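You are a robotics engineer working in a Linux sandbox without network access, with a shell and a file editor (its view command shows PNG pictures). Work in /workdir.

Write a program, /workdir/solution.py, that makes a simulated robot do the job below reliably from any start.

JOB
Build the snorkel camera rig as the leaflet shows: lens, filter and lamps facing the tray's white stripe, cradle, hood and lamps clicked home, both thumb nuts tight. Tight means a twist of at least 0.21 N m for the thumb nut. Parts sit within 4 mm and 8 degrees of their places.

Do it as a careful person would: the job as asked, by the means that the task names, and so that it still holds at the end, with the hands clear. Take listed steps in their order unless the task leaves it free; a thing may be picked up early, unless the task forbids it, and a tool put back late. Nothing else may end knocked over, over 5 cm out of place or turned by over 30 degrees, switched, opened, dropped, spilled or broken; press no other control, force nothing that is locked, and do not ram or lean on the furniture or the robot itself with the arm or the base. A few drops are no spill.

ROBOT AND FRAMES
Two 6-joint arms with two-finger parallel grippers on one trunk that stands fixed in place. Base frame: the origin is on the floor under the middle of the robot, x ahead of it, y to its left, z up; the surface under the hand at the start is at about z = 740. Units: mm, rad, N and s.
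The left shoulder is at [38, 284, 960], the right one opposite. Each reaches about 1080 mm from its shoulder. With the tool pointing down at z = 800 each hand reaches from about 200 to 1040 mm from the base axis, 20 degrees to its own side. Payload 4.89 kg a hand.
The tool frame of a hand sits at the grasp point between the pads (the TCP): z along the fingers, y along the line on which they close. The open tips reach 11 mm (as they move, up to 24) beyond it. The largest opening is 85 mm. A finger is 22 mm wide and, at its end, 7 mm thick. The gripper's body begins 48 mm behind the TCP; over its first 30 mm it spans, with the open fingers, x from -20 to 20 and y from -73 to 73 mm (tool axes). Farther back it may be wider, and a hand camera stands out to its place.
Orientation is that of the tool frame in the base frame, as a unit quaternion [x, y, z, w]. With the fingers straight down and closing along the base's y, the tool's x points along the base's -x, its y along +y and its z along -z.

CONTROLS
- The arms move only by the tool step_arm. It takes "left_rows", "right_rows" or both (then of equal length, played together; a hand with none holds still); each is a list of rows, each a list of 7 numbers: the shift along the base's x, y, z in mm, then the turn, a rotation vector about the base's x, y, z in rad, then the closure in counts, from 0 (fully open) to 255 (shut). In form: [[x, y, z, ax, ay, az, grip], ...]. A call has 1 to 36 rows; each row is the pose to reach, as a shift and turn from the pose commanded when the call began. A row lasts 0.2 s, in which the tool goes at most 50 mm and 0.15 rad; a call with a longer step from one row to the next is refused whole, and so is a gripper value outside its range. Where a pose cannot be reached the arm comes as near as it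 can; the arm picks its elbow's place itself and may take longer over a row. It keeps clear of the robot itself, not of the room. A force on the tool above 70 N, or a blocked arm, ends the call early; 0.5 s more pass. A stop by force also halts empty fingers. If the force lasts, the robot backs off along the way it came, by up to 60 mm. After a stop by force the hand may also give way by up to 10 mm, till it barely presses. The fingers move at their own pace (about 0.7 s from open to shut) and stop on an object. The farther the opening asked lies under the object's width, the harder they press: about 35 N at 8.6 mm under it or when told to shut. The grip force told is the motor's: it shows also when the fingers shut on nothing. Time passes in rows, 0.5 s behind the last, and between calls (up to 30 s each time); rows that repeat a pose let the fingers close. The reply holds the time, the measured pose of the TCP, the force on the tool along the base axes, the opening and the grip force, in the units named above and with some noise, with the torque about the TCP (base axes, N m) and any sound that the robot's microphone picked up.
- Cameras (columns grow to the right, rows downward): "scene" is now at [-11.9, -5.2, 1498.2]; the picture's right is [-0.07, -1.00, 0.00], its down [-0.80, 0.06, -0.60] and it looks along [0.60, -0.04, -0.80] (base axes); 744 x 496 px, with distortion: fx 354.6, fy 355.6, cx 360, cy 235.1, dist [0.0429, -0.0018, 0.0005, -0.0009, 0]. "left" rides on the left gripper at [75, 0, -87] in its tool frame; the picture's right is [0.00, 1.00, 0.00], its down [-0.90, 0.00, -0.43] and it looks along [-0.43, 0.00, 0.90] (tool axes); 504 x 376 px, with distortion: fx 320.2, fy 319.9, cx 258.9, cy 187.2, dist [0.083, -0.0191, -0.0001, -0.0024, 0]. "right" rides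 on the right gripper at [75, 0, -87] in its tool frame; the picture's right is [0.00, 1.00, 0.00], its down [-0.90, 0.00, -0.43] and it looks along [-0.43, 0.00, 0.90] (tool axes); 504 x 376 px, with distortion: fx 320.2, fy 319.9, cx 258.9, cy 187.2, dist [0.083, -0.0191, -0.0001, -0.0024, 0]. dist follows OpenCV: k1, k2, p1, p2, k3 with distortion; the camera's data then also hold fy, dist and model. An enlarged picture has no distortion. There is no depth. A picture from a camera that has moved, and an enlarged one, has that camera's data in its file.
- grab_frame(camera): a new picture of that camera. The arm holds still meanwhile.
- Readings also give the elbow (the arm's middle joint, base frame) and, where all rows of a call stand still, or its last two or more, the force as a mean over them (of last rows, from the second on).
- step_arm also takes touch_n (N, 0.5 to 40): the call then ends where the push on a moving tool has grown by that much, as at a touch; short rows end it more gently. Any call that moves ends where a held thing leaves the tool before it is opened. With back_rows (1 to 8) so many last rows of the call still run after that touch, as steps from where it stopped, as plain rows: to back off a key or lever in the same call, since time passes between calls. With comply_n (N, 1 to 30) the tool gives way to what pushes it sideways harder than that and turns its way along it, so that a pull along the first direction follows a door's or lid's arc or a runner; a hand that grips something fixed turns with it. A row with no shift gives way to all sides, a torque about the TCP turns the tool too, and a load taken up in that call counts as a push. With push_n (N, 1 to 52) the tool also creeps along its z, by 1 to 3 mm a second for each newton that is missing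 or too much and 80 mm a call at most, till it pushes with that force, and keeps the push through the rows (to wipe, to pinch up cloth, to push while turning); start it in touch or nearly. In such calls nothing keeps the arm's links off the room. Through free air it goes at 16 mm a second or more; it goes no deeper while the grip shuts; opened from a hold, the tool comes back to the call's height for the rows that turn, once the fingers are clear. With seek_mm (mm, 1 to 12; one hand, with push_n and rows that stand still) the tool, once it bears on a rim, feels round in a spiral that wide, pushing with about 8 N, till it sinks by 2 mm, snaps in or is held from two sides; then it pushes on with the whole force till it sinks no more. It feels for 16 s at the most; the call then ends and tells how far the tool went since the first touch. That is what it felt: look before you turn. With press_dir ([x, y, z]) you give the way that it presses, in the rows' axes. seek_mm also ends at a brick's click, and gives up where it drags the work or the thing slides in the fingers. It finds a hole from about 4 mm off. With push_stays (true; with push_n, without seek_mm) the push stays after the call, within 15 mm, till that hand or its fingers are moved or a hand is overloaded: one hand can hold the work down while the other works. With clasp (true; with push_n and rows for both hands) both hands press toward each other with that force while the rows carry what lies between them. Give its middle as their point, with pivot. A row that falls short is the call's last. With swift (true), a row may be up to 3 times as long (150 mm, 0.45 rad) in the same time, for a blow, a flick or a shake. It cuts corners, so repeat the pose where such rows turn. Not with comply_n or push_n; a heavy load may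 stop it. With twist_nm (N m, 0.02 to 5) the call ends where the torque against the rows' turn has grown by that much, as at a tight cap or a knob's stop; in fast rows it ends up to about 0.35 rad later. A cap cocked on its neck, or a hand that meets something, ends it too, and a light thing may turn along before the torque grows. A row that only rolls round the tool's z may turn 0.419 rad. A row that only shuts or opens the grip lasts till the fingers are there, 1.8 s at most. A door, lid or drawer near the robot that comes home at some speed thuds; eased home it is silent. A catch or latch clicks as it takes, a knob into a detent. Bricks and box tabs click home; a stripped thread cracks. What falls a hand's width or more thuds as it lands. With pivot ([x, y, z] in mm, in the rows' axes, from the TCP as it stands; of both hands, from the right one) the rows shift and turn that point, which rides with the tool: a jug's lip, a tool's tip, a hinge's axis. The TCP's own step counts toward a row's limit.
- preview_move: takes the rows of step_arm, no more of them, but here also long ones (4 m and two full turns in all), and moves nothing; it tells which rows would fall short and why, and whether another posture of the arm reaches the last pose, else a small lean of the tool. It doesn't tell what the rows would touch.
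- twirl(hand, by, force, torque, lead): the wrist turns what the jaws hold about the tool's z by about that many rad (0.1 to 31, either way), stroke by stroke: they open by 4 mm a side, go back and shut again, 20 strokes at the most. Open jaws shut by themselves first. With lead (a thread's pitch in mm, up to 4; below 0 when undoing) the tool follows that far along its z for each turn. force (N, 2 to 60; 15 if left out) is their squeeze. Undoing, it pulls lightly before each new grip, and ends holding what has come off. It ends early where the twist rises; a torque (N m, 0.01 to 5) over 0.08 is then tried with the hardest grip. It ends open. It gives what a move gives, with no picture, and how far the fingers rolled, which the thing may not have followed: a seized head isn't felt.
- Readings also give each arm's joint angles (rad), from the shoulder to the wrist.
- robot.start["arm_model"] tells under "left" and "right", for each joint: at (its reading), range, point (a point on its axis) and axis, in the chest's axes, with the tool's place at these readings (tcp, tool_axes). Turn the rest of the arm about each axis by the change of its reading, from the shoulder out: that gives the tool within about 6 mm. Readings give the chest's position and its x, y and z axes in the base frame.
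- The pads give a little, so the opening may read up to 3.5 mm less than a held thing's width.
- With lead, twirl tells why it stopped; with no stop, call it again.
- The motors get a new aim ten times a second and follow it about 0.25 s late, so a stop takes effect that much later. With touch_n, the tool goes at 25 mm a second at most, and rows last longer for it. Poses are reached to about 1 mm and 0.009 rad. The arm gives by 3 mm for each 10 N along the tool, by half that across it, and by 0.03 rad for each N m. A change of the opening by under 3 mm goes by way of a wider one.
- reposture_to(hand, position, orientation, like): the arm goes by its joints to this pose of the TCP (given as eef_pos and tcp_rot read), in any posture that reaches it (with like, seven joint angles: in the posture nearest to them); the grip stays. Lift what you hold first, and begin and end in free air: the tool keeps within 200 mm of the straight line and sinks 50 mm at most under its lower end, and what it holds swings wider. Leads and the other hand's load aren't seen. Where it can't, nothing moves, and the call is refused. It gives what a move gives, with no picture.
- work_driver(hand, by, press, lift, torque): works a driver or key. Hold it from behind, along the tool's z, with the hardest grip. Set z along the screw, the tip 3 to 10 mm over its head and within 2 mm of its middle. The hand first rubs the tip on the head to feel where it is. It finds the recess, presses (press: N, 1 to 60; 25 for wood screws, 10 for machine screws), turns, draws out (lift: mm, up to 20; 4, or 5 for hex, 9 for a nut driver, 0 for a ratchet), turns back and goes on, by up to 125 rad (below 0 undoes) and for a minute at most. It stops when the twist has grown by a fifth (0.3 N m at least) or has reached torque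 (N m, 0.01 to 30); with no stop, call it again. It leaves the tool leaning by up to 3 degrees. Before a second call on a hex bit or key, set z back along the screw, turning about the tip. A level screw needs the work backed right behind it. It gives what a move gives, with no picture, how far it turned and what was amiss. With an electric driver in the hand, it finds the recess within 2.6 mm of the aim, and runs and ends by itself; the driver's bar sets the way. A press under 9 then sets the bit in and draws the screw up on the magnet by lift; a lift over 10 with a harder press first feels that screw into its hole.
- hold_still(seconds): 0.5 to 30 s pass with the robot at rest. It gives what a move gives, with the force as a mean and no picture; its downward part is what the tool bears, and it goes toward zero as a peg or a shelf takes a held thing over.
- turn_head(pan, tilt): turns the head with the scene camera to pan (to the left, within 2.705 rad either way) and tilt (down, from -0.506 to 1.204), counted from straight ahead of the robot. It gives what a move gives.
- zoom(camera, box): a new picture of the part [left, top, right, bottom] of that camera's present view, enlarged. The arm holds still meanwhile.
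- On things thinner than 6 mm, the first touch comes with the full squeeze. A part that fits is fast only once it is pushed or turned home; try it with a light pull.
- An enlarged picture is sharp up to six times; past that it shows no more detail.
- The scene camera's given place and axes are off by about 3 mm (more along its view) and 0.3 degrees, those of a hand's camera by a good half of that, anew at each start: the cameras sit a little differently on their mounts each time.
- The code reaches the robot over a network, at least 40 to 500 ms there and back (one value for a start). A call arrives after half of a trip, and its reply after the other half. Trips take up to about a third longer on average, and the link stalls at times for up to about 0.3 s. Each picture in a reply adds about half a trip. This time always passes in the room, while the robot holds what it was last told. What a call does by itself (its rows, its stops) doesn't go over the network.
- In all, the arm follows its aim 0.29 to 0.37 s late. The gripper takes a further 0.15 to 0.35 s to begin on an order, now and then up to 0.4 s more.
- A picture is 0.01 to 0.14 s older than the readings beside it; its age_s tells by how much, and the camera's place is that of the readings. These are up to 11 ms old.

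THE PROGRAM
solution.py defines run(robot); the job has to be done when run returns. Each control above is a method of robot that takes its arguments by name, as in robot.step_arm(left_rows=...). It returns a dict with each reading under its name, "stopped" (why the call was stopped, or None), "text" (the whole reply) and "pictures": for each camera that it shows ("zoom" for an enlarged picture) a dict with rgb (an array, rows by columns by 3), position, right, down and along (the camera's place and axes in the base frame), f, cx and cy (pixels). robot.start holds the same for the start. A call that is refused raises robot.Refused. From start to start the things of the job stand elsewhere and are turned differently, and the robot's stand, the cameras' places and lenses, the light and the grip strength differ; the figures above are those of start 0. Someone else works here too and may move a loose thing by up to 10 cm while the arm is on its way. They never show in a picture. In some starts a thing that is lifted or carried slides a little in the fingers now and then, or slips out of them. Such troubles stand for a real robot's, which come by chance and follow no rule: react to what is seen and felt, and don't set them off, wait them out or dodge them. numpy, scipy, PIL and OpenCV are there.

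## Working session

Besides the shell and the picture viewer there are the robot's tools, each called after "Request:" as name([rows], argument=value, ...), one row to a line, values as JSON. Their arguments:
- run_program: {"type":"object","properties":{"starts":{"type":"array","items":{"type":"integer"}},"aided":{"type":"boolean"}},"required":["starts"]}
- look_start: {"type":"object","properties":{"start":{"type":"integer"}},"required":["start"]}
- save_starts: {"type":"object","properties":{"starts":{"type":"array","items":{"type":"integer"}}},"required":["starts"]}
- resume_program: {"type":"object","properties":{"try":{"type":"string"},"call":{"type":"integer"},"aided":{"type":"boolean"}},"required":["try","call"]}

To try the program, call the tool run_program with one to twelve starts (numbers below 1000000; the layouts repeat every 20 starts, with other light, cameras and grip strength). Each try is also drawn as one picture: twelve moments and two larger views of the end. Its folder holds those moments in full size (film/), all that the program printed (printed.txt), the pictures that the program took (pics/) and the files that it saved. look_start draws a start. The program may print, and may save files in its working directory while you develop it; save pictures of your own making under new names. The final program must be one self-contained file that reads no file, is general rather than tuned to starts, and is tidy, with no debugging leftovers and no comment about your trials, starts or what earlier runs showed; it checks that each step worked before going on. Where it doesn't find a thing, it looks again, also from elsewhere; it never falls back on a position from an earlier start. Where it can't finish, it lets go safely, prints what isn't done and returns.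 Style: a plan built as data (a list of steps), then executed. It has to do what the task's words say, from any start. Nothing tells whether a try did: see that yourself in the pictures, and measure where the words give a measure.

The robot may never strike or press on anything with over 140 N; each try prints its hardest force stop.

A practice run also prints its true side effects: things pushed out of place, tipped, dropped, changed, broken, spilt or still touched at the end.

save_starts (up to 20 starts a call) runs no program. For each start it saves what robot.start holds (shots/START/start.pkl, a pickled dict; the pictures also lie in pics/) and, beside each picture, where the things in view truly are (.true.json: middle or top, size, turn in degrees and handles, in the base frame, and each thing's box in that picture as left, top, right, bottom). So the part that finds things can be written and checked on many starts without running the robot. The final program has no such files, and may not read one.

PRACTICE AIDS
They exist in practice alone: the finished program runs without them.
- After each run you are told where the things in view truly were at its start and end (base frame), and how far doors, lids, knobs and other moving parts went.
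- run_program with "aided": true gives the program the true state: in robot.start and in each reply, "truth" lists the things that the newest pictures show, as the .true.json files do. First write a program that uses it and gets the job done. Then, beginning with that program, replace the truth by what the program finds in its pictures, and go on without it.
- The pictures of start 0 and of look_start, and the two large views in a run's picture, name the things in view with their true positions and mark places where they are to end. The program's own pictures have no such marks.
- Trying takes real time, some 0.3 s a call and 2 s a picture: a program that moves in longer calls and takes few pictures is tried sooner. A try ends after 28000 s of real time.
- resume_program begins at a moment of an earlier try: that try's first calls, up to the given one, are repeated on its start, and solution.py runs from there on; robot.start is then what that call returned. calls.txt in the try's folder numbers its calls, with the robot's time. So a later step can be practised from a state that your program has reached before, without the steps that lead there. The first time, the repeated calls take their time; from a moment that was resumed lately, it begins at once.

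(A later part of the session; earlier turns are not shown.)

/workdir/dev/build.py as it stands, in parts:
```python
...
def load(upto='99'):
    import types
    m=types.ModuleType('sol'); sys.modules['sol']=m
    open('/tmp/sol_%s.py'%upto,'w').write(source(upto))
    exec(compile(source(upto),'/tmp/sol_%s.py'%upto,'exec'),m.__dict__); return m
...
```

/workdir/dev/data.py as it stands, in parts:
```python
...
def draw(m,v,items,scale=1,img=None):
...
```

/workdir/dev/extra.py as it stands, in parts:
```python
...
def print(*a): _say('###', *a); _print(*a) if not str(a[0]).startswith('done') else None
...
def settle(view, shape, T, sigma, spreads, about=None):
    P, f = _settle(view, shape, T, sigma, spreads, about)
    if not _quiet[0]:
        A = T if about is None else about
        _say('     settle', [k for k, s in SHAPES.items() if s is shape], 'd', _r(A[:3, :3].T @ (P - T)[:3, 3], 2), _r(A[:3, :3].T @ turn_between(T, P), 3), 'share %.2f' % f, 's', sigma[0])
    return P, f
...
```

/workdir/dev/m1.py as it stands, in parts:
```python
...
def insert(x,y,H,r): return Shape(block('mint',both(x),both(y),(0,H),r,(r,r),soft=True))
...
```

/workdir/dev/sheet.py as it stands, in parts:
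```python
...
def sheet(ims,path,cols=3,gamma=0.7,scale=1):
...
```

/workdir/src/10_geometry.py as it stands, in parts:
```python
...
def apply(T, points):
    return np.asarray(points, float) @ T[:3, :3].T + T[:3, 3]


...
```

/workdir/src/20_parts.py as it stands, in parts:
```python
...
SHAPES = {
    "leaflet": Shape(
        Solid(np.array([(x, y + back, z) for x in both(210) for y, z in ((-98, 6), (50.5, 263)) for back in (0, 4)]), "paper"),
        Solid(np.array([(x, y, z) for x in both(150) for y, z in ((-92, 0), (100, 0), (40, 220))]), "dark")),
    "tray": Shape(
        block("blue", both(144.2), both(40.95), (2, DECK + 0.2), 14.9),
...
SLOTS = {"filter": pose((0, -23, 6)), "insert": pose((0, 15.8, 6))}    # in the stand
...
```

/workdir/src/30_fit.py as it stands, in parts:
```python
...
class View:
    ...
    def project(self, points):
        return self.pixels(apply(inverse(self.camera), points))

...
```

```bash
cd /workdir; cut -c1-230 runs/023_start0/log.txt | sed -n '330,900p' | grep -v -E "look |^    at|> locate|> measure_tray" | awk '/pick/{print;p=0;next} /> seat/{p=1} p' | grep -v "s 5$" | sed 's/\[[0-9]*MB cpu [0-9]*\]//' | cut -c1-200
```

```text
> pick grip  right tilt -39 effort 1.1
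> seat right grip 
  209 472s r n14 [563.7, 123.3, 993.7] F [1.0, 1.0, 0.0] w 28.8 grip@[-117.32, -0.04, 182.98]   
> measure_hold right 
     settle ['grip'] d [-0.46, -0.2, 0.29] [0.003, -0.004, 0.001] share 0.74 s 0.4
> aim right 
     settle ['tray'] d [0.32, 0.1, -0.1] [0.0, 0.0, -0.0] share 0.78 s 0.6
  212 475s r n2 [563.9, 123.1, 993.5] F [-1.0, 0.0, -1.0] w 28.8 grip@[-117.28, 0.23, 183.32]   
  213 476s r n3 [563.5, 123.2, 980.1] F [-0.0, -0.0, -0.0] w 28.8 grip@[-117.38, -0.17, 169.92] {'touch_n': 5}  
  214 477s r n2 [562.6, 123.0, 977.8] F [-0.0, -0.0, -0.0] w 28.8 grip@[-117.18, -1.07, 167.62] {'touch_n': 5}  
  215 480s r n8 [563.5, 123.2, 952.5] F [0.0, 0.0, -0.0] w 28.8 grip@[-117.41, -0.11, 142.33] {'touch_n': 5}  
  216 481s r n2 [563.4, 123.7, 949.3] F [0.0, 1.0, -1.0] w 28.8 grip@[-117.88, -0.27, 139.12] {'touch_n': 5}  
  217 488s r n29 [564.1, 123.0, 836.7] F [0.0, 0.0, -1.0] w 28.8 grip@[-117.18, 0.43, 26.52] {'touch_n': 5} TOUCH 
  218 489s r n1 [564.1, 123.0, 836.7] F [1.0, -1.0, 1.0] w 36.9    
  219 491s r n6 [563.8, 121.9, 947.0] F [-0.0, -1.0, -0.0] w 36.9    
  220 493s r n6 [531.9, -23.1, 964.0] F [0.0, -0.0, 1.0] w 36.9    
     settle ['tray'] d [0.19, 0.47, 0.0] [0.0, 0.0, 0.001] share 0.70 s 3.0
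> is_seated grip 
     settle ['grip'] d [0.0, 0.0, 0.0] [0.0, 0.0, -0.0] share 0.00 s 1
### the grip doesn't show at its seat
> pick grip  left tilt -39 effort 1.2
> seat left grip 
  231 523s l n4 [537.9, -230.4, 990.1] F [1.0, -0.0, -0.0] w 28.7 grip@[243.69, -24.05, 178.7]   
  232 524s l n4 [564.0, -102.3, 991.3] F [1.0, -0.0, -0.0] w 28.7 grip@[117.46, 1.31, 179.89]   
> measure_hold left 
     settle ['grip'] d [-1.24, -0.09, 0.53] [0.004, -0.005, 0.004] share 0.72 s 0.4
> aim left 
     settle ['tray'] d [0.78, -0.37, -0.01] [0.0, 0.0, -0.001] share 0.77 s 0.6
  235 527s l n2 [562.7, -103.1, 992.1] F [-1.0, 0.0, -1.0] w 28.7 grip@[118.58, -0.55, 181.87]   
  236 528s l n3 [562.7, -105.4, 981.0] F [-1.0, 0.0, -1.0] w 28.7 grip@[120.12, -0.62, 170.72] {'touch_n': 5}  
  237 530s l n2 [562.0, -104.3, 976.8] F [-0.0, -0.0, -0.0] w 28.7 grip@[119.02, -1.32, 166.52] {'touch_n': 5}  
  238 532s l n8 [562.2, -103.9, 953.4] F [-0.0, 1.0, -1.0] w 28.7 grip@[119.13, -1.08, 143.15] {'touch_n': 5}  
  239 533s l n1 [562.2, -103.8, 949.7] F [-0.0, 1.0, 0.0] w 28.7 grip@[118.52, -1.11, 139.42] {'touch_n': 5}  
  240 538s l n29 [562.5, -103.8, 879.5] F [1.0, 0.0, -1.0] w 28.7 grip@[118.58, -0.97, 69.21] {'touch_n': 5} TOUCH 
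  241 540s l n6 [562.1, -104.2, 992.9] F [-0.0, 0.0, -1.0] w 28.7 grip@[119.01, -1.25, 182.62]   
  242 542s l n6 [527.6, 35.7, 964.1] F [0.0, 0.0, -1.0] w 28.7 grip@[-44.15, -75.34, 165.0]   
     settle ['tray'] d [0.41, -0.42, 0.0] [0.0, 0.0, -0.001] share 0.69 s 3.0
  244 545s l n7 [564.5, -101.3, 991.9] F [-1.0, -0.0, -1.0] w 28.7 grip@[117.32, 0.5, 181.59]   
> measure_hold left 
     settle ['grip'] d [0.14, -0.31, -0.4] [-0.001, 0.003, -0.002] share 0.72 s 0.4
> aim left 
     settle ['tray'] d [0.33, -0.1, 0.06] [0.0, 0.0, -0.0] share 0.80 s 0.6
  247 548s l n2 [563.4, -102.4, 991.8] F [-0.0, -0.0, 0.0] w 28.7 grip@[119.07, -0.63, 181.6]   
  248 549s l n3 [563.7, -101.3, 981.7] F [1.0, -0.0, -1.0] w 28.7 grip@[117.88, -0.51, 171.48] {'touch_n': 5}  
  249 550s l n1 [562.6, -101.3, 976.8] F [1.0, -0.0, -1.0] w 28.7 grip@[117.88, -1.61, 166.58] {'touch_n': 5}  
  250 553s l n8 [563.5, -101.3, 954.1] F [0.0, -1.0, -0.0] w 28.7 grip@[117.96, -0.07, 143.93] {'touch_n': 5}  
  251 554s l n1 [563.8, -101.3, 949.0] F [-0.0, 0.0, -0.0] w 28.7 grip@[117.95, -0.36, 138.78] {'touch_n': 5}  
  252 558s l n29 [564.4, -101.7, 889.3] F [-1.0, 1.0, -0.0] w 28.7 grip@[118.19, 0.41, 79.08] {'touch_n': 5} TOUCH 
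  253 560s l n6 [563.8, -100.9, 991.3] F [0.0, 0.0, -0.0] w 28.7 grip@[117.39, -0.19, 181.08]   
  254 562s l n6 [533.9, 46.1, 964.4] F [-0.0, -0.0, -1.0] w 28.7 grip@[-62.61, -62.07, 165.05]   
     settle ['tray'] d [-0.06, 0.13, 0.0] [0.0, 0.0, 0.001] share 0.67 s 3.0
  256 566s l n6 [563.4, -102.0, 992.3] F [-0.0, -0.0, -1.0] w 28.7 grip@[118.65, -1.06, 182.09]   
> measure_hold left 
     settle ['grip'] d [0.21, 0.09, 0.15] [-0.001, -0.0, -0.0] share 0.75 s 0.4
> aim left 
     settle ['tray'] d [0.24, -0.15, 0.01] [0.0, 0.0, -0.0] share 0.79 s 0.6
  259 568s l n2 [564.3, -102.3, 991.8] F [1.0, -1.0, -0.0] w 28.7 grip@[118.82, 0.49, 181.36]   
  260 569s l n3 [563.7, -100.5, 982.3] F [0.0, -0.0, -0.0] w 28.7 grip@[117.23, -0.8, 171.83] {'touch_n': 5}  
  261 570s l n1 [563.8, -101.5, 977.0] F [-0.0, 0.0, -0.0] w 28.7 grip@[118.15, -0.07, 166.57] {'touch_n': 5}  
  262 573s l n8 [564.4, -101.4, 953.9] F [0.0, 1.0, 0.0] w 28.7 grip@[118.05, 0.42, 143.46] {'touch_n': 5}  
  263 574s l n1 [564.3, -101.7, 949.6] F [-0.0, -0.0, 0.0] w 28.7 grip@[118.33, 0.3, 139.16] {'touch_n': 5}  
  264 580s l n29 [564.0, -101.8, 837.0] F [0.0, 0.0, 1.0] w 28.7 grip@[118.44, 0.02, 26.56] {'touch_n': 5} TOUCH 
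  265 582s l n1 [564.0, -101.8, 837.0] F [0.0, 0.0, -0.0] w 36.7    
  266 584s l n6 [563.5, -102.2, 946.4] F [0.0, 1.0, 0.0] w 36.7    
  267 586s l n6 [535.2, 46.5, 962.7] F [-0.0, 0.0, -1.0] w 36.7    
     settle ['tray'] d [-0.05, 0.2, 0.0] [0.0, 0.0, 0.0] share 0.69 s 3.0
> is_seated grip 
     settle ['grip'] d [-0.0, -0.22, 0.07] [0.0, 0.0, 0.0] share 0.84 s 1
### done: grip
> pick bar  right tilt 0 effort 1.2
> seat right bar 
  277 609s r n3 [692.6, -131.5, 940.4] F [-0.0, 0.0, -2.0] w 28.3 bar@[99.79, 121.84, 174.48]   
  278 610s r n5 [568.0, -31.3, 948.6] F [0.0, -0.0, -1.0] w 28.3 bar@[-0.78, -1.34, 183.1]   
> measure_hold right 
     settle ['bar'] d [0.02, 0.25, 0.49] [-0.005, -0.002, 0.006] share 0.80 s 0.4
> aim right 
     settle ['tray'] d [0.01, 0.25, 1.18] [0.0, 0.0, -0.001] share 0.84 s 0.6
  281 613s r n2 [570.2, -32.6, 948.7] F [-1.0, -1.0, -2.0] w 28.3 bar@[0.87, 0.61, 183.13]   
  282 614s r n3 [571.4, -30.9, 935.3] F [0.0, -0.0, -2.0] w 28.3 bar@[-0.98, 1.81, 169.96] {'touch_n': 5}  
  283 616s r n2 [570.3, -30.8, 932.6] F [0.0, 0.0, -2.0] w 28.3 bar@[-0.97, 0.82, 167.09] {'touch_n': 5}  
  284 618s r n8 [570.0, -32.1, 908.3] F [1.0, 0.0, -1.0] w 28.3 bar@[0.12, 0.37, 143.14] {'touch_n': 5}  
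  285 619s r n1 [570.0, -31.2, 904.7] F [0.0, -1.0, -2.0] w 28.3 bar@[-0.46, 0.41, 139.01] {'touch_n': 5}  
  286 623s r n15 [569.9, -32.2, 864.2] F [0.0, -1.0, -2.0] w 28.3 bar@[0.32, 0.31, 98.86] {'touch_n': 5} TOUCH 
  287 625s r n1 [569.9, -32.2, 864.3] F [-0.0, -0.0, -0.0] w 36.5    
  288 626s r n3 [569.9, -32.6, 893.4] F [-0.0, 0.0, 0.0] w 36.5    
  289 628s r n3 [569.0, -38.6, 964.7] F [0.0, -1.0, -0.0] w 36.5    
     settle ['tray'] d [-0.11, 0.24, 0.0] [0.0, 0.0, -0.003] share 0.82 s 3.0
> is_seated bar 
     settle ['bar'] d [0.19, 0.41, -0.07] [0.0, 0.0, 0.001] share 0.80 s 1
### done: bar
> pick float  right tilt 0 effort 1.2
> seat right float 
  299 660s r n3 [696.1, -315.7, 940.1] F [-0.0, 1.0, -0.0] w 50.8 float@[326.02, 126.78, 171.3]   
  300 664s r n11 [567.8, -108.6, 950.0] F [0.0, -0.0, 0.0] w 50.8 float@[119.28, -1.47, 181.2]   
> measure_hold right 
     settle ['float'] d [-0.64, -0.61, -0.09] [-0.0, 0.0, 0.0] share 0.74 s 0.4
> aim right 
     settle ['tray'] d [-0.18, 0.1, -0.03] [0.0, 0.0, 0.001] share 0.73 s 0.6
  303 666s r n2 [569.8, -107.7, 949.8] F [0.0, 0.0, 0.0] w 50.8 float@[117.71, 0.61, 181.72]   
  304 668s r n3 [570.3, -107.8, 940.2] F [0.0, -0.0, 0.0] w 50.8 float@[118.05, 0.86, 172.11] {'touch_n': 5}  
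  305 669s r n2 [569.5, -106.5, 935.2] F [0.0, -0.0, -1.0] w 50.8 float@[116.75, 0.3, 167.11] {'touch_n': 5}  
  306 671s r n8 [569.8, -107.3, 911.7] F [-1.0, 0.0, 0.0] w 50.8 float@[117.31, 0.6, 143.62] {'touch_n': 5}  
  307 672s r n1 [570.2, -107.4, 906.5] F [-0.0, -0.0, 0.0] w 50.8 float@[117.41, 0.76, 138.41] {'touch_n': 5}  
  308 676s r n12 [570.0, -107.3, 876.9] F [-0.0, -0.0, 1.0] w 50.8 float@[117.55, 0.81, 108.81] {'touch_n': 5} TOUCH 
  309 677s r n1 [570.0, -107.3, 876.9] F [0.0, -0.0, -0.0] w 59.6    
  310 679s r n4 [569.9, -106.6, 926.3] F [1.0, -0.0, 1.0] w 59.6    
  311 680s r n3 [567.7, -38.7, 963.0] F [-0.0, -0.0, 1.0] w 59.6    
     settle ['tray'] d [-0.04, -0.1, 0.0] [0.0, 0.0, 0.0] share 0.80 s 3.0
> is_seated float 
     settle ['float'] d [-0.02, -0.58, -0.1] [0.0, 0.0, 0.0] share 0.75 s 1
> pick float  left tilt 0 effort 1.3
> seat left float 
  321 711s l n3 [484.2, -266.1, 941.2] F [-0.0, 0.0, -0.0] w 51.5 float@[277.01, -85.74, 173.0]   
  322 714s l n10 [568.8, 129.3, 950.8] F [0.0, -1.0, -0.0] w 51.5 float@[-118.82, -0.95, 182.6]   
> measure_hold left 
     settle ['float'] d [-0.21, 0.02, 0.11] [-0.0, -0.001, -0.001] share 0.77 s 0.4
> aim left 
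     settle ['tray'] d [0.16, 0.03, -0.19] [0.0, 0.0, 0.003] share 0.78 s 0.6
  325 716s l n2 [569.8, 129.6, 950.7] F [-0.0, 0.0, -0.0] w 51.5 float@[-119.28, 0.13, 182.8]   
  326 718s l n3 [569.9, 127.8, 938.9] F [1.0, 0.0, 1.0] w 51.5 float@[-117.48, 0.24, 171.0] {'touch_n': 5}  
  327 719s l n1 [568.7, 127.5, 934.5] F [-0.0, 0.0, -0.0] w 51.5 float@[-117.18, -0.96, 166.6] {'touch_n': 5}  
  328 722s l n8 [569.6, 127.4, 910.4] F [0.0, 1.0, -0.0] w 51.5 float@[-117.08, -0.06, 142.5] {'touch_n': 5}  
  329 723s l n2 [569.4, 128.9, 906.6] F [0.0, -1.0, 0.0] w 51.5 float@[-118.54, -0.46, 138.7] {'touch_n': 5}  
  330 726s l n12 [570.0, 128.0, 876.2] F [0.0, 1.0, 0.0] w 51.5 float@[-117.64, 0.38, 108.3] {'touch_n': 5} TOUCH 
  331 728s l n1 [569.7, 129.1, 876.4] F [0.0, 0.0, 0.0] w 60.3    
  332 729s l n4 [568.8, 129.0, 925.7] F [1.0, 1.0, 1.0] w 60.3    
  333 731s l n3 [570.2, 59.9, 963.3] F [-0.0, -1.0, -0.0] w 60.3    
     settle ['tray'] d [0.26, -0.0, 0.0] [0.0, 0.0, 0.004] share 0.80 s 3.0
> is_seated float 
     settle ['float'] d [0.3, 0.52, -0.18] [0.0, 0.0, -0.0] share 0.73 s 1
### done: float
> pick nut  right tilt 0 effort 2.3
> seat right nut 
  343 760s r n3 [613.5, -256.0, 937.3] F [-0.0, -0.0, 0.0] w 29.6 nut@[266.32, 42.76, 172.0]   
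  344 762s r n5 [568.9, -110.2, 947.5] F [-0.0, 0.0, -1.0] w 29.6 nut@[120.45, -1.44, 182.2]   
> measure_hold right 
     settle ['nut'] d [-0.4, -0.09, 0.27] [0.0, -0.002, -0.001] share 0.81 s 0.4
> aim right 
     settle ['tray'] d [-0.41, -0.25, -0.12] [0.0, 0.0, -0.004] share 0.69 s 0.6
  347 764s r n2 [569.8, -107.3, 948.1] F [-1.0, 0.0, 0.0] w 29.6 nut@[117.2, -0.48, 183.05]   
  348 766s r n3 [569.9, -106.8, 937.8] F [-0.0, -0.0, 0.0] w 29.6 nut@[116.93, -0.15, 172.75] {'touch_n': 5}  
  349 767s r n2 [568.9, -106.5, 931.7] F [-1.0, -0.0, -0.0] w 29.6 nut@[116.61, -1.4, 166.65] {'touch_n': 5}  
  350 770s r n12 [569.9, -107.3, 908.5] F [-1.0, -0.0, 1.0] w 29.6 nut@[117.26, -0.42, 143.45] {'touch_n': 5} TOUCH 
  351 772s r n10 [569.9, -107.3, 908.5] F [-1.0, -1.0, 5.0] w 29.6 nut@[117.26, -0.42, 143.45] {'push_n': 4}  
  352 774s r n1 [569.9, -107.3, 908.5] F [-1.0, -0.0, -0.0] w 37.7    
  353 775s r n1 [569.0, -107.4, 906.7] F [-0.0, 1.0, -0.0] w 37.7    
   ?? ['fingers rolled: 18.326', 'strokes: 7']
  354 842s r n0 [569.2, -107.7, 904.7] F [0.0, -1.0, -0.0] w 44.5  {'by': 22, 'force': 15, 'torque': 0.3, 'lead': 1.0}  {'fingers rolled': 18.326, 'strokes': 7}
   ?? ['fingers rolled: 15.708', 'strokes: 6']
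  355 907s r n0 [568.7, -107.8, 902.7] F [0.0, 0.0, 2.0] w 45.1  {'by': 22, 'force': 15, 'torque': 0.3, 'lead': 1.0}  {'fingers rolled': 15.708, 'strokes': 6}
   ?? ['fingers rolled: 3.962', 'strokes: 4']
  356 943s r n0 [569.1, -107.4, 901.6] F [-0.0, 1.0, 0.0] w 43.5  {'by': 22, 'force': 15, 'torque': 0.3, 'lead': 1.0} the twist at the wrist rose to the torque asked for {'fingers rolled': 3.962, 'str
  357 944s r n3 [569.1, -107.3, 931.8] F [-0.0, -0.0, -0.0] w 43.5    
  358 946s r n4 [532.6, -21.8, 963.8] F [-0.0, -1.0, -0.0] w 43.5    
     settle ['tray'] d [-0.5, -0.57, 0.0] [0.0, 0.0, -0.004] share 0.65 s 3.0
> is_seated nut 
     settle ['nut'] d [0.42, -0.72, -0.02] [0.0, 0.0, -0.001] share 0.76 s 1
> pick nut  left tilt 0 effort 2.3
> seat left nut 
  368 975s l n9 [566.6, 131.4, 947.1] F [1.0, -0.0, -1.0] w 29.3 nut@[-119.81, -1.92, 181.9]   
> measure_hold left 
     settle ['nut'] d [-0.59, -0.3, -0.08] [0.0, 0.0, -0.002] share 0.82 s 0.4
> aim left 
     settle ['tray'] d [0.91, -0.13, 0.06] [0.0, 0.0, 0.002] share 0.67 s 0.6
  371 977s l n2 [568.6, 128.3, 946.9] F [0.0, 1.0, -2.0] w 29.3 nut@[-116.59, 0.34, 182.33]   
  372 978s l n3 [569.0, 127.1, 935.8] F [0.0, -0.0, -1.0] w 29.3 nut@[-115.51, 0.5, 171.22] {'touch_n': 5}  
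  373 980s l n1 [569.0, 128.1, 931.9] F [-0.0, 0.0, 1.0] w 29.3 nut@[-116.52, 0.5, 167.32] {'touch_n': 5}  
  374 982s l n12 [568.8, 128.3, 908.3] F [-1.0, 1.0, 1.0] w 28.8 nut@[-116.79, 0.51, 143.73] {'touch_n': 5} TOUCH 
  375 985s l n10 [568.8, 128.3, 908.2] F [-0.0, 1.0, 2.0] w 28.8 nut@[-116.74, 0.5, 143.63] {'push_n': 4}  
  376 986s l n1 [568.9, 128.5, 907.4] F [0.0, -0.0, -0.0] w 37.6    
  377 988s l n1 [568.8, 128.2, 908.3] F [0.0, -0.0, -0.0] w 37.6    
   ?? ['fingers rolled: 18.326', 'strokes: 7']
  378 1054s l n0 [569.7, 128.2, 906.1] F [0.0, 1.0, 0.0] w 42.7  {'by': 22, 'force': 15, 'torque': 0.3, 'lead': 1.0}  {'fingers rolled': 18.326, 'strokes': 7}
   ?? ['fingers rolled: 15.708', 'strokes: 6']
  379 1118s l n0 [569.8, 128.3, 904.3] F [0.0, -1.0, 0.0] w 42.7  {'by': 22, 'force': 15, 'torque': 0.3, 'lead': 1.0}  {'fingers rolled': 15.708, 'strokes': 6}
   ?? ['fingers rolled: 3.962', 'strokes: 4']
  380 1154s l n0 [569.0, 128.1, 903.4] F [0.0, -0.0, -0.0] w 43.7  {'by': 22, 'force': 15, 'torque': 0.3, 'lead': 1.0} the twist at the wrist rose to the torque asked for {'fingers rolled': 3.962, 'st
  381 1155s l n3 [569.0, 128.1, 932.7] F [-0.0, 1.0, 0.0] w 43.7    
  382 1157s l n5 [524.9, -9.3, 963.1] F [0.0, 1.0, 0.0] w 43.7    
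     settle ['tray'] d [0.82, -0.17, 0.0] [0.0, 0.0, 0.001] share 0.66 s 3.0
> is_seated nut 
     settle ['nut'] d [0.0, 0.0, 0.0] [0.0, 0.0, 0.0] share 0.00 s 1
### the nut doesn't show at its seat
### done: nut
> study lamp 
  384 1162s l n16 [399.6, 599.8, 1082.8] F [-0.0, -1.0, -1.0] w 43.7    
  385 1165s r n13 [731.1, -295.4, 867.1] F [0.0, 0.0, -0.0] w 43.5    
     settle ['lamp'] d [0.0, -0.01, 0.0] [0.0, 0.0, 0.001] share 0.82 s 1.0
> study lamp 
  387 1170s r n13 [401.2, -601.6, 1081.9] F [1.0, -0.0, 1.0] w 43.5    
  388 1173s l n13 [698.8, 257.8, 868.1] F [-0.0, 0.0, 0.0] w 43.7    
     settle ['lamp'] d [0.0, -0.01, 0.0] [0.0, 0.0, 0.0] share 0.79 s 1.0
> pick lamp  left tilt 0 effort 1.4
> seat left lamp 
  397 1195s l n21 [569.5, -107.8, 971.0] F [-0.0, -1.0, -1.0] w 36.1 lamp@[118.15, 1.71, 184.11]   
> measure_hold left 
     settle ['lamp'] d [-0.61, -0.61, 0.1] [-0.0, -0.0, -0.003] share 0.82 s 0.4
> aim left 
     settle ['tray'] d [-0.08, -0.22, -0.08] [0.0, 0.0, 0.001] share 0.71 s 0.6
  400 1198s l n2 [568.5, -108.1, 971.1] F [0.0, -0.0, -1.0] w 36.1 lamp@[118.58, 0.11, 184.89]   
  401 1199s l n3 [567.4, -106.3, 956.1] F [0.0, -0.0, -1.0] w 36.1 lamp@[117.25, -0.99, 169.89] {'touch_n': 5}  
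  402 1200s l n2 [567.5, -106.3, 952.9] F [-0.0, 0.0, -1.0] w 36.1 lamp@[117.25, -0.89, 166.69] {'touch_n': 5}  
  403 1203s l n8 [568.2, -107.6, 942.0] F [1.0, -3.0, -2.0] w 36.1 lamp@[118.36, -0.37, 155.79] {'touch_n': 5} TOUCH {'heard': 'snap'}
  404 1205s l n1 [567.2, -106.5, 943.0] F [0.0, -0.0, 0.0] w 43.9    
  405 1206s l n4 [567.7, -105.1, 992.3] F [1.0, -0.0, 0.0] w 43.9    
  406 1208s l n4 [619.2, 8.4, 965.0] F [1.0, 1.0, -0.0] w 43.9    
     settle ['tray'] d [0.0, 1.11, 0.0] [0.0, 0.0, -0.002] share 0.77 s 3.0
> is_seated lamp 
     settle ['lamp'] d [-0.35, -1.01, 0.65] [0.0, 0.0, -0.007] share 0.82 s 1
> pick lamp  right tilt 0 effort 1.8
> seat right lamp 
  417 1236s r n15 [571.0, 129.3, 968.5] F [-0.0, -0.0, -2.0] w 35.8 lamp@[-119.56, 0.33, 181.0]   
> measure_hold right 
     settle ['lamp'] d [-0.33, -0.56, -0.18] [-0.001, 0.001, -0.004] share 0.82 s 0.4
> aim right 
     settle ['tray'] d [-0.59, -0.49, -0.16] [0.0, 0.0, -0.001] share 0.73 s 0.6
  420 1238s r n2 [570.3, 128.1, 968.3] F [-0.0, 1.0, -1.0] w 35.8 lamp@[-118.13, -0.18, 181.06]   
  421 1240s r n3 [569.5, 127.8, 958.4] F [0.0, 0.0, -0.0] w 35.8 lamp@[-117.82, -0.51, 171.16] {'touch_n': 5}  
  422 1241s r n1 [569.7, 129.0, 954.2] F [0.0, 0.0, -1.0] w 35.8 lamp@[-119.02, -0.78, 166.96] {'touch_n': 5}  
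  423 1243s r n9 [569.6, 128.4, 942.7] F [0.0, 0.0, -2.0] w 35.8 lamp@[-118.43, -0.5, 155.46] {'touch_n': 5} TOUCH {'heard': 'snap'}
  424 1245s r n1 [569.6, 128.4, 942.7] F [-0.0, -1.0, 0.0] w 44.1    
  425 1246s r n4 [568.5, 126.9, 992.9] F [0.0, 1.0, -0.0] w 44.1    
  426 1248s r n4 [520.1, 11.8, 965.3] F [-0.0, -0.0, 0.0] w 44.1    
     settle ['tray'] d [-1.06, -0.93, 0.0] [0.0, 0.0, 0.001] share 0.69 s 3.0
> is_seated lamp 
     settle ['lamp'] d [0.23, 0.19, 0.3] [0.0, 0.0, -0.019] share 0.79 s 1
### done: lamp
> withdraw 
  428 1250s l n2 [400.0, 599.0, 1078.6] F [0.0, -1.0, -0.0] w 43.9    
  429 1251s r n2 [520.0, 11.6, 965.5] F [0.0, -0.0, 1.0] w 44.1    
  430 1255s r n16 [397.3, -601.4, 1076.5] F [-0.0, -0.0, 1.0] w 44.1    
real 1844 s
```

```bash
cd /workdir; grep -n -B12 -A22 "fingers met" runs/023_start3/log.txt | sed 's/\[[0-9]*MB cpu [0-9]*\]//' | cut -c1-190; grep -E "TOUCH|seek|\?\?|###" runs/023_start3/log.txt | cut -c1-200
```

```text
43-  24 look locate bias [-0.1, -0.8, 1.0]
44-     settle ['cradle'] d [-0.01, 0.04, 0.0] [0.0, 0.0, -0.0] share 0.59 s 1.0
45-    at [531.7, -10.6, 741.1, -154.1]
46-> pick cradle  left tilt 0 effort 1.7
47-  25 79s r n16 [399.3, -598.1, 1080.0] F [-0.0, 0.0, 0.0] w 85.0    
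48-  26 83s l n16 [527.1, -9.9, 860.0] F [0.0, 0.0, 0.0] w 56.4    
49-> locate left cradle 
50-  27 look locate bias [0.5, 0.8, 0.3]
51-     settle ['cradle'] d [0.02, 0.03, 0.0] [0.0, 0.0, -0.0] share 0.73 s 1.0
52-    at [531.7, -9.6, 741.1, -154.1]
53-  28 85s l n2 [532.8, -8.6, 859.0] F [1.0, 0.0, 0.0] w 56.4    
54-  29 89s l n9 [534.0, -9.8, 782.7] F [0.0, 0.0, 4.0] w 56.9  {'touch_n': 7} TOUCH 
55:### cradle: the fingers met something on their way down to the cradle
56-> recover 
57-  30 91s l n4 [533.8, -8.8, 846.5] F [0.0, 0.0, -0.0] w 56.4    
58-  31 92s r n2 [399.4, -598.0, 1079.9] F [0.0, 1.0, -0.0] w 85.0    
59-> survey 
60-  32 96s l n16 [399.9, 596.5, 1078.0] F [0.0, 1.0, 1.0] w 56.4    
61-    [('leaflet', [928.0, -46.0, 741.0, -91.0]), ('tray', [651.0, -140.0, 741.0, 11.0]), ('bar', [431.0, 22.0, 741.0, -96.0]), ('stand', [724.0, 213.0, 741.0, -67.0]), ('hood', [453.0, 342
62-> measure_tray right 
63-  38 106s r n13 [601.8, -140.8, 964.3] F [0.0, -0.0, 0.0] w 85.0    
64-  39 look measure_tray bias [-0.3, -0.6, 0.9]
65-     settle ['tray'] d [-0.11, 0.3, 0.0] [0.0, 0.0, -0.003] share 0.81 s 3.0
66-> study cradle 
67-  40 111s r n16 [618.2, -72.5, 862.2] F [0.0, -0.0, -0.0] w 85.0    
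68-> locate right cradle 
69-  41 look locate bias [-0.1, -0.5, 0.9]
70-     settle ['cradle'] d [0.0, 0.03, 0.0] [0.0, 0.0, 0.0] share 0.59 s 1.0
71-    at [595.7, -18.9, 741.1, -158.0]
72-> pick cradle  left tilt 0 effort 1.7
73-  42 114s r n3 [617.2, -71.6, 942.0] F [0.0, -0.0, 0.0] w 85.0    
74-  43 118s r n16 [398.4, -601.9, 1077.4] F [-0.0, -1.0, 0.0] w 85.0    
75-  44 122s l n17 [593.5, -16.7, 859.2] F [0.0, -1.0, -0.0] w 56.4    
76-> locate left cradle 
77-  45 look locate bias [0.5, 0.4, 0.2]
--
231-     settle ['hood'] d [-0.17, -0.13, -0.96] [0.0, 0.0, -0.001] share 0.61 s 1
232-### done: hood
233-> pick filter  left tilt 0 effort 2.3
234-  128 279s r n13 [398.1, -596.5, 1082.1] F [0.0, -0.0, 0.0] w 55.9    
235-  129 283s l n13 [701.2, 205.2, 896.0] F [-0.0, 0.0, 0.0] w 11.1    
236-> locate left stand 
237-  130 look locate bias [0.1, 0.6, 0.1]
238-     settle [] d [-0.0, 0.06, 0.0] [0.0, 0.0, 0.001] share 0.71 s 1.0
239-    at [723.6, 214.1, 741.1, -67.5]
240-     settle ['filter'] d [0.28, 0.07, 0.0] [0.008, 0.004, -0.012] share 0.57 s 1
241-  131 285s l n2 [701.8, 204.6, 896.4] F [-0.0, -0.0, -0.0] w 11.1    
242-  132 288s l n8 [703.2, 205.0, 827.9] F [-0.0, 1.0, 2.0] w 11.1  {'touch_n': 7} TOUCH 
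243:### filter: the fingers met something on their way down to the filter
244-> recover 
245-  133 289s l n2 [702.7, 205.9, 849.6] F [-0.0, -1.0, -0.0] w 11.1    
246-  134 290s r n2 [398.3, -596.5, 1082.1] F [0.0, 0.0, 1.0] w 55.9    
247-> survey 
248-  135 294s l n14 [399.3, 599.2, 1078.7] F [-1.0, 0.0, -1.0] w 11.1    
249-    [('leaflet', [928.0, -46.0, 741.0, -91.0]), ('tray', [652.0, -140.0, 741.0, 11.0]), ('bar', [431.0, 22.0, 741.0, -96.0]), ('stand', [723.0, 213.0, 741.0, -66.0]), ('hood', [652.0, -1
250-> measure_tray right 
251-  141 306s r n13 [600.2, -140.4, 964.2] F [-1.0, -0.0, 0.0] w 55.9    
252-  142 look measure_tray bias [-0.2, -0.6, 1.1]
253-     settle ['tray'] d [0.38, 0.6, 0.0] [0.0, 0.0, -0.003] share 0.74 s 3.0
254-> pick filter  left tilt 0 effort 2.3
255-  143 311s r n13 [402.3, -599.2, 1081.2] F [0.0, 1.0, 0.0] w 55.9    
256-  144 314s l n13 [701.2, 203.3, 898.0] F [-0.0, 0.0, 0.0] w 11.1    
257-> locate left stand 
258-  145 look locate bias [0.5, 0.6, 0.1]
259-     settle [] d [0.01, 0.01, 0.0] [0.0, 0.0, 0.0] share 0.73 s 1.0
260-    at [723.9, 213.6, 741.1, -67.2]
261-     settle ['filter'] d [-0.25, -0.69, 0.0] [0.01, -0.005, -0.04] share 0.52 s 1
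262-  146 316s l n2 [701.3, 204.7, 897.1] F [0.0, -0.0, 1.0] w 11.1    
263-  147 320s l n8 [702.3, 203.1, 815.1] F [-1.0, -0.0, -1.0] w 11.1  {'touch_n': 7}  
264-  148 321s l n1 [700.4, 203.8, 817.9] F [0.0, 0.0, 0.0] w 11.1    
265-  149 322s l n1 [700.4, 203.8, 817.9] F [-2.0, -0.0, 0.0] w 2.8    
  29 89s l n9 [534.0, -9.8, 782.7] F [0.0, 0.0, 4.0] w 56.9  {'touch_n': 7} TOUCH 
### cradle: the fingers met something on their way down to the cradle
  58 147s l n6 [650.7, -139.7, 788.5] F [-1.0, 3.0, -1.0] w 40.1 cradle@[0.2, -0.21, 14.25] {'touch_n': 5} TOUCH {'heard': 'snap'}
### done: cradle
  80 191s r n10 [645.7, -140.7, 803.9] F [-0.0, 0.0, 1.0] w 59.3 camera@[-5.5, 0.44, 23.99] {'touch_n': 5} TOUCH 
### done: camera
  99 224s l n9 [684.5, -133.6, 812.1] F [0.0, -0.0, 1.0] w 30.7 insert@[31.76, -0.21, 24.49] {'touch_n': 5} TOUCH 
### done: insert
  123 270s r n10 [644.5, -141.0, 814.7] F [-4.0, -1.0, -1.0] w 47.7 hood@[1.45, -0.73, 23.25] {'touch_n': 5} TOUCH {'heard': 'snap'}
### done: hood
  132 288s l n8 [703.2, 205.0, 827.9] F [-0.0, 1.0, 2.0] w 11.1  {'touch_n': 7} TOUCH 
### filter: the fingers met something on their way down to the filter
  161 339s l n15 [649.1, -167.4, 841.8] F [0.0, -1.0, 1.0] w 2.8 filter@[-7.64, -27.27, 29.81] {'touch_n': 5} TOUCH 
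### done: filter
  183 381s r n31 [529.1, -161.3, 902.3] F [1.0, -0.0, 0.0] w 42.2 weight@[-119.28, -0.05, 135.57] {'touch_n': 5} TOUCH 
  184 391s r n3 [529.1, -161.4, 824.0] F [0.0, -1.0, -1.0] w 42.2 weight@[-119.52, -0.08, 57.22] {'push_n': 6, 'seek_mm': 2.5}  {'the right tool went since the first touch': [0.0, -0.2, -78.2]}
  185 392s r n12 [529.5, -161.5, 810.3] F [-1.0, -0.0, -1.0] w 42.2 weight@[-119.08, -0.3, 43.54] {'touch_n': 5} TOUCH 
  195 405s r n8 [530.2, -161.8, 930.0] F [0.0, 1.0, -2.0] w 42.2 weight@[-118.12, 0.35, 163.23] {'touch_n': 5} TOUCH 
  196 413s r n3 [529.0, -162.2, 851.3] F [-1.0, 1.0, -1.0] w 42.2 weight@[-119.42, 0.17, 84.52] {'push_n': 6, 'seek_mm': 2.5}  {'the right tool went since the first touch': [-0.5, -0.3, -77.6]}
  197 414s r n18 [528.9, -161.5, 848.8] F [-1.0, 0.0, -2.0] w 42.2 weight@[-119.43, 0.66, 82.01] {'touch_n': 5} TOUCH 
  209 430s r n32 [528.6, -161.8, 902.1] F [-0.0, -0.0, -1.0] w 42.2 weight@[-118.34, 0.33, 135.75] {'touch_n': 5} TOUCH 
  210 439s r n3 [528.7, -162.0, 823.7] F [-0.0, 1.0, -1.0] w 42.2 weight@[-118.43, 0.18, 57.31] {'push_n': 6, 'seek_mm': 2.5}  {'the right tool went since the first touch': [0.0, -0.2, -78.2]}
  211 442s r n12 [527.5, -161.8, 779.9] F [1.0, 0.0, -0.0] w 42.2 weight@[-119.22, 0.51, 13.6] {'touch_n': 5} TOUCH 
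  230 474s r n8 [766.5, -124.7, 931.9] F [0.0, -1.0, 0.0] w 40.0 weight@[117.71, 0.57, 164.42] {'touch_n': 5} TOUCH 
  231 481s r n3 [766.9, -126.8, 903.9] F [-0.0, 0.0, 1.0] w 40.0 weight@[117.77, -1.73, 136.38] {'push_n': 6, 'seek_mm': 2.5} stopped in row 3 (right hand): it sank and bears again, or is held from tw
  232 482s r n31 [767.1, -126.8, 903.9] F [-1.0, -0.0, 0.0] w 40.0 weight@[117.97, -1.77, 136.38] {'touch_n': 5} TOUCH 
  233 491s r n3 [766.7, -126.7, 823.8] F [0.0, 0.0, -1.0] w 40.0 weight@[117.45, -1.8, 56.22] {'push_n': 6, 'seek_mm': 2.5}  {'the right tool went since the first touch': [-0.2, 0.1, -80.1]}
  234 494s r n12 [766.7, -128.3, 781.9] F [0.0, 1.0, 0.0] w 40.0 weight@[117.2, -2.89, 14.44] {'touch_n': 5} TOUCH 
### done: weight
  255 540s r n29 [760.0, -115.3, 838.1] F [0.0, -1.0, 1.0] w 28.8 grip@[117.5, 0.57, 25.44] {'touch_n': 5} TOUCH 
  278 586s l n29 [529.8, -154.9, 837.2] F [0.0, -0.0, 0.0] w 27.9 grip@[-118.81, 0.53, 25.92] {'touch_n': 5} TOUCH 
### done: grip
  300 625s r n14 [609.7, -146.9, 888.1] F [1.0, 1.0, -4.0] w 28.2 bar@[-0.05, 0.55, 120.79] {'touch_n': 5} TOUCH 
  312 640s r n14 [610.4, -146.4, 865.4] F [-0.0, 0.0, -1.0] w 28.2 bar@[0.47, 0.35, 98.66] {'touch_n': 5} TOUCH 
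### done: bar
  333 683s r n12 [767.9, -118.7, 905.4] F [0.0, -0.0, 1.0] w 51.5 float@[118.95, -0.3, 136.03] {'touch_n': 5} TOUCH 
  334 688s r n3 [767.6, -118.2, 877.3] F [0.0, -1.0, 1.0] w 51.5 float@[118.52, 0.21, 107.93] {'push_n': 6, 'seek_mm': 2.5} stopped in row 3 (right hand): it sank and bears again, or is held from two 
  355 725s r n12 [535.9, -161.4, 905.7] F [-1.0, -1.0, -0.0] w 51.2 float@[-117.69, -0.73, 134.9] {'touch_n': 5} TOUCH 
  356 742s r n3 [535.5, -160.5, 877.5] F [0.0, 0.0, 2.0] w 50.1 float@[-117.6, 0.39, 106.7] {'push_n': 6, 'seek_mm': 2.5} stopped in row 3 (right hand): it sank and bears again, or is held from two si
### done: float
  375 779s r n12 [767.8, -118.6, 909.0] F [0.0, 0.0, 0.0] w 28.8 nut@[117.6, -0.54, 143.0] {'touch_n': 5} TOUCH 
   ?? ['fingers rolled: 18.326', 'strokes: 7']
   ?? ['fingers rolled: 15.708', 'strokes: 6']
   ?? ['fingers rolled: 4.328', 'strokes: 4']
  400 986s l n13 [535.2, -160.5, 909.5] F [0.0, -3.0, -0.0] w 29.0 nut@[-117.84, -0.49, 142.85] {'touch_n': 5} TOUCH 
   ?? ['fingers rolled: 18.5', 'strokes: 7']
   ?? ['fingers rolled: 15.708', 'strokes: 6']
   ?? ['fingers rolled: 8.866', 'strokes: 7']
   ?? ['fingers rolled: 4.328', 'strokes: 5']
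### done: nut
  432 1268s r n9 [767.1, -118.7, 943.7] F [-0.0, 1.0, -3.0] w 36.1 lamp@[117.9, -1.85, 153.56] {'touch_n': 5} TOUCH {'heard': 'snap'}
  451 1302s l n8 [535.0, -160.6, 942.5] F [1.0, -0.0, 1.0] w 35.8 lamp@[-117.26, 0.06, 154.79] {'touch_n': 5} TOUCH {'heard': 'snap'}
### done: lamp
```

```bash
cd /workdir; cat dev/views.py dev/data.py dev/sheet.py dev/build.py dev/ed.py; sed -n 236,275p runs/023_start3/log.txt | cut -c1-600
```

```text
import pickle,glob,numpy as np,sys
sys.path.insert(0,'/workdir/dev')
def load(m,path):
    d=pickle.load(open(path,'rb'))
    T=d['told']
    v=m.View(dict(right=T[:3,0],down=T[:3,1],along=T[:3,2],position=T[:3,3],rgb=d['rgb'],f=d['f'],cx=d['centre'][0]+.5,cy=d['centre'][1]+.5),d['mount'])
    v.camera=m.shifted(v.camera,d.get('offset',np.zeros(3)))
    v.fixtures=[(m.jaws(round(d['width'])),d['tool'])]
    v.d=d; v.name=path.split('/')[-1][:-4]
    return v
def run(m,r):
    return [load(m,p) for p in sorted(glob.glob(f'/workdir/runs/{r}/v*.pkl'))]
import pickle,glob,json,numpy as np
NAMES={'camera tray':'tray','snorkel camera':'camera','anti-fog insert':'insert','dive filter':'filter','bridge bar':'bar','trim weight':'weight','hand grip':'grip','foam float':'float','housing cradle':'cradle','housing hood':'hood','thumb nut':'nut','dive lamp':'lamp','filter block':'stand','leaflet':'leaflet'}
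def tiles(s):
    return pickle.load(open(glob.glob(f'/workdir/runs/01[567]_start{s}/survey.pkl')[0],'rb'))
def truth(s):
    al=[t for p,T in tiles(s) for t in T]
    for f in glob.glob(f'/workdir/shots/{s}/pics/*.true.json'):
        j=json.load(open(f)); al+=j if isinstance(j,list) else j.get('things',[])
    out=[]
    for t in al:
        if not any(o['name']==t['name'] and np.linalg.norm(np.subtract(o['centre'],t['centre']))<5 for o in out): out.append(t)
    return out
def poses(m,s):
    out=[]
    for t in truth(s):
        k=NAMES[t['name']]; sh=m.SHAPES[k]
        R=m.pose(turn=[0,0,np.radians(t['yaw'])])
        T=m.pose(t['centre'])@R@m.pose(-sh.middle)
        T[2,3]=746 if k in('insert','filter') else 740
        out.append((k,T))
    f=[T for k,T in out if k=='filter'][0]
    out.append(('stand',f@m.pose([0,23,-6])))
    return out
def draw(m,v,items,scale=1,img=None):
    import cv2
    im=cv2.resize((255*(v.rgb/255)**.75).astype(np.uint8),None,fx=scale,fy=scale,interpolation=cv2.INTER_CUBIC) if img is None else img
    for sh,T,*c in items:
        idx=sh.outline(m.apply(m.inverse(T),v.camera[:3,3]))
        uv=((v.project(m.apply(T,sh.points[idx]))+.5)*scale-.5).round().astype(int)
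        ok=(uv>=0).all(1)&(uv<im.shape[1::-1]).all(1)
        im[uv[ok,1],uv[ok,0]]=c[0] if c else (255,0,255)
    return im
import numpy as np
from PIL import Image
def sheet(ims,path,cols=3,gamma=0.7,scale=1):
    h=max(i.shape[0] for i in ims); w=max(i.shape[1] for i in ims)
    rows=(len(ims)+cols-1)//cols
    W=np.zeros((rows*h,cols*w,3),np.uint8)
    for k,i in enumerate(ims):
        W[k//cols*h:k//cols*h+i.shape[0],k%cols*w:k%cols*w+i.shape[1]]=(255*(i/255.)**gamma).astype(np.uint8)
    im=Image.fromarray(W)
    if scale!=1: im=im.resize((int(im.width*scale),int(im.height*scale)),Image.LANCZOS)
    im.save(path)
import glob,sys
def source(upto='99'):
    return '\n\n'.join(open(f).read().strip('\n')+'\n' for f in sorted(glob.glob('/workdir/src/*.py')) if f.split('/')[-1][:2]<=upto)
def load(upto='99'):
    import types
    m=types.ModuleType('sol'); sys.modules['sol']=m
    open('/tmp/sol_%s.py'%upto,'w').write(source(upto))
    exec(compile(source(upto),'/tmp/sol_%s.py'%upto,'exec'),m.__dict__); return m
if __name__=='__main__':
    s=source()
    if len(sys.argv)>1: s+='\n\n'+open(sys.argv[1]).read()
    open('/workdir/solution.py','w').write(s); print(s.count('\n'),'lines')
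def edit(p,*pairs):
    s=open(p).read()
    for a,b in pairs:
        if isinstance(a,tuple):
            i=s.index(a[0]); j=s.index(a[1],i) if a[1] else len(s); s=s[:i]+b+s[j:]
        else:
            assert s.count(a)==1,(p,a,s.count(a)); s=s.replace(a,b)
    open(p,'w').write(s)
> locate left stand [510MB cpu 66]
  130 look locate bias [0.1, 0.6, 0.1]
     settle [] d [-0.0, 0.06, 0.0] [0.0, 0.0, 0.001] share 0.71 s 1.0
    at [723.6, 214.1, 741.1, -67.5]
     settle ['filter'] d [0.28, 0.07, 0.0] [0.008, 0.004, -0.012] share 0.57 s 1
  131 285s l n2 [701.8, 204.6, 896.4] F [-0.0, -0.0, -0.0] w 11.1    
  132 288s l n8 [703.2, 205.0, 827.9] F [-0.0, 1.0, 2.0] w 11.1  {'touch_n': 7} TOUCH 
### filter: the fingers met something on their way down to the filter
> recover [510MB cpu 66]
  133 289s l n2 [702.7, 205.9, 849.6] F [-0.0, -1.0, -0.0] w 11.1    
  134 290s r n2 [398.3, -596.5, 1082.1] F [0.0, 0.0, 1.0] w 55.9    
> survey [510MB cpu 66]
  135 294s l n14 [399.3, 599.2, 1078.7] F [-1.0, 0.0, -1.0] w 11.1    
    [('leaflet', [928.0, -46.0, 741.0, -91.0]), ('tray', [652.0, -140.0, 741.0, 11.0]), ('bar', [431.0, 22.0, 741.0, -96.0]), ('stand', [723.0, 213.0, 741.0, -66.0]), ('hood', [652.0, -140.0, 765.0, 11.0]), ('cradle', [652.0, -140.0, 755.0, 11.0]), ('camera', [645.0, -141.0, 765.0, 11.0]), ('lamp', [595.0, -413.0, 741.0, 97.0]), ('lamp', [892.0, 258.0, 741.0, -121.0]), ('float', [777.0, 8.0, 741.0, 0.0]), ('float', [812.0, -362.0, 741.0, 0.0]), ('grip', [589.0, -317.0, 741.0, 3.0]), ('grip', [839.0, -437.0, 741.0, 3.0]), ('weight', [729.0, -408.0, 741.0, -1.0]), ('weight', [656.0, -340.0, 741.
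> measure_tray right [510MB cpu 74]
  141 306s r n13 [600.2, -140.4, 964.2] F [-1.0, -0.0, 0.0] w 55.9    
  142 look measure_tray bias [-0.2, -0.6, 1.1]
     settle ['tray'] d [0.38, 0.6, 0.0] [0.0, 0.0, -0.003] share 0.74 s 3.0
> pick filter [510MB cpu 75] left tilt 0 effort 2.3
  143 311s r n13 [402.3, -599.2, 1081.2] F [0.0, 1.0, 0.0] w 55.9    
  144 314s l n13 [701.2, 203.3, 898.0] F [-0.0, 0.0, 0.0] w 11.1    
> locate left stand [510MB cpu 75]
  145 look locate bias [0.5, 0.6, 0.1]
     settle [] d [0.01, 0.01, 0.0] [0.0, 0.0, 0.0] share 0.73 s 1.0
    at [723.9, 213.6, 741.1, -67.2]
     settle ['filter'] d [-0.25, -0.69, 0.0] [0.01, -0.005, -0.04] share 0.52 s 1
  146 316s l n2 [701.3, 204.7, 897.1] F [0.0, -0.0, 1.0] w 11.1    
  147 320s l n8 [702.3, 203.1, 815.1] F [-1.0, -0.0, -1.0] w 11.1  {'touch_n': 7}  
  148 321s l n1 [700.4, 203.8, 817.9] F [0.0, 0.0, 0.0] w 11.1    
  149 322s l n1 [700.4, 203.8, 817.9] F [-2.0, -0.0, 0.0] w 2.8    
  150 324s l n5 [698.7, 204.8, 895.5] F [1.0, -0.0, -0.0] w 2.8 filter@[109.76, 330.43, 83.59]   
> seat left filter [510MB cpu 76]
  151 325s l n2 [698.7, 203.7, 938.4] F [0.0, 0.0, -2.0] w 2.8 filter@[109.56, 329.35, 126.49]   
  152 328s l n12 [650.5, -165.8, 942.4] F [-0.0, -0.0, -0.0] w 2.8 filter@[-6.06, -25.49, 130.47]   
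  153 329s l n2 [651.1, -165.4, 903.6] F [0.0, -0.0, 0.0] w 2.8 filter@[-5.47, -26.06, 91.68]   
> measure_hold left [510MB cpu 76]
  154 look measure_hold bias [0.6, 0.4, -0.2]
     settle ['filter'] d [1.32, -0.58, -0.03] [-0.004, -0.0, 0.008] share 0.84 s 5
     settle ['filter'] d [1.48, 1.38, -0.43] [-0.006, 0.001, 0.011] share 0.77 s 5
     settle ['filter'] d [-1.62, 0.82, -0.85] [-0.012, -0.004, 0.045] share 0.79 s 5
```

```bash
cd /workdir; export OMP_NUM_THREADS=1 OPENBLAS_NUM_THREADS=1; cat > dev/q1.py <<'E'
import sys; sys.path.insert(0,'dev')
import build,views,data,sheet,numpy as np
m=build.load()
ims=[]
for p in ['023_start3/v0130','023_start3/v0145','023_start0/v0133']:
    v=views.load(m,'runs/'+p+'.pkl')
    th={k:T for k,T,c in v.d['things']}
    st=m.settle(v,m.SHAPES['stand'],th['stand'],m.LEVEL_MOVE,(1,0.6,0.35))[0]
    F=st@m.SLOTS['filter']
    c=v.project(m.apply(F,[0,0,30])).astype(int)
    a=data.draw(m,v,[],4); b=data.draw(m,v,[(m.SHAPES['stand'],st,(0,255,0)),(m.SHAPES['filter'],F)],4)
    y,x=c[1]*4,c[0]*4
    ims+= [a[max(y-240,0):y+240,max(x-260,0):x+260],b[max(y-240,0):y+240,max(x-260,0):x+260]]
    print([t for t in v.d['truth'] if 'filter' in t['name']] if v.d['truth'] else None, F[:3,3])
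sheet.sheet(ims[0::2]+ims[1::2],'pics/q1.png',3,1)
E
python dev/q1.py 2>&1 | tail
```

```text
[{'name': 'dive filter', 'centre': [699.0, 204.0, 775.0], 'size': [39.0, 3.0, 58.0], 'yaw': -67.0, 'tilt': 3, 'foot_top_z': [746.0, 804.0]}] [702.43154087 205.28169257 747.12620809]
[{'name': 'dive filter', 'centre': [699.0, 204.0, 775.0], 'size': [39.0, 3.0, 58.0], 'yaw': -67.0, 'tilt': 3, 'foot_top_z': [746.0, 804.0]}] [702.72184243 204.73148165 747.12620809]
[{'name': 'dive filter', 'centre': [626.0, 398.0, 775.0], 'size': [39.0, 3.0, 58.0], 'yaw': -107.0, 'tilt': 3, 'foot_top_z': [746.0, 804.0]}] [625.47086178 397.99360306 746.34112269]
```

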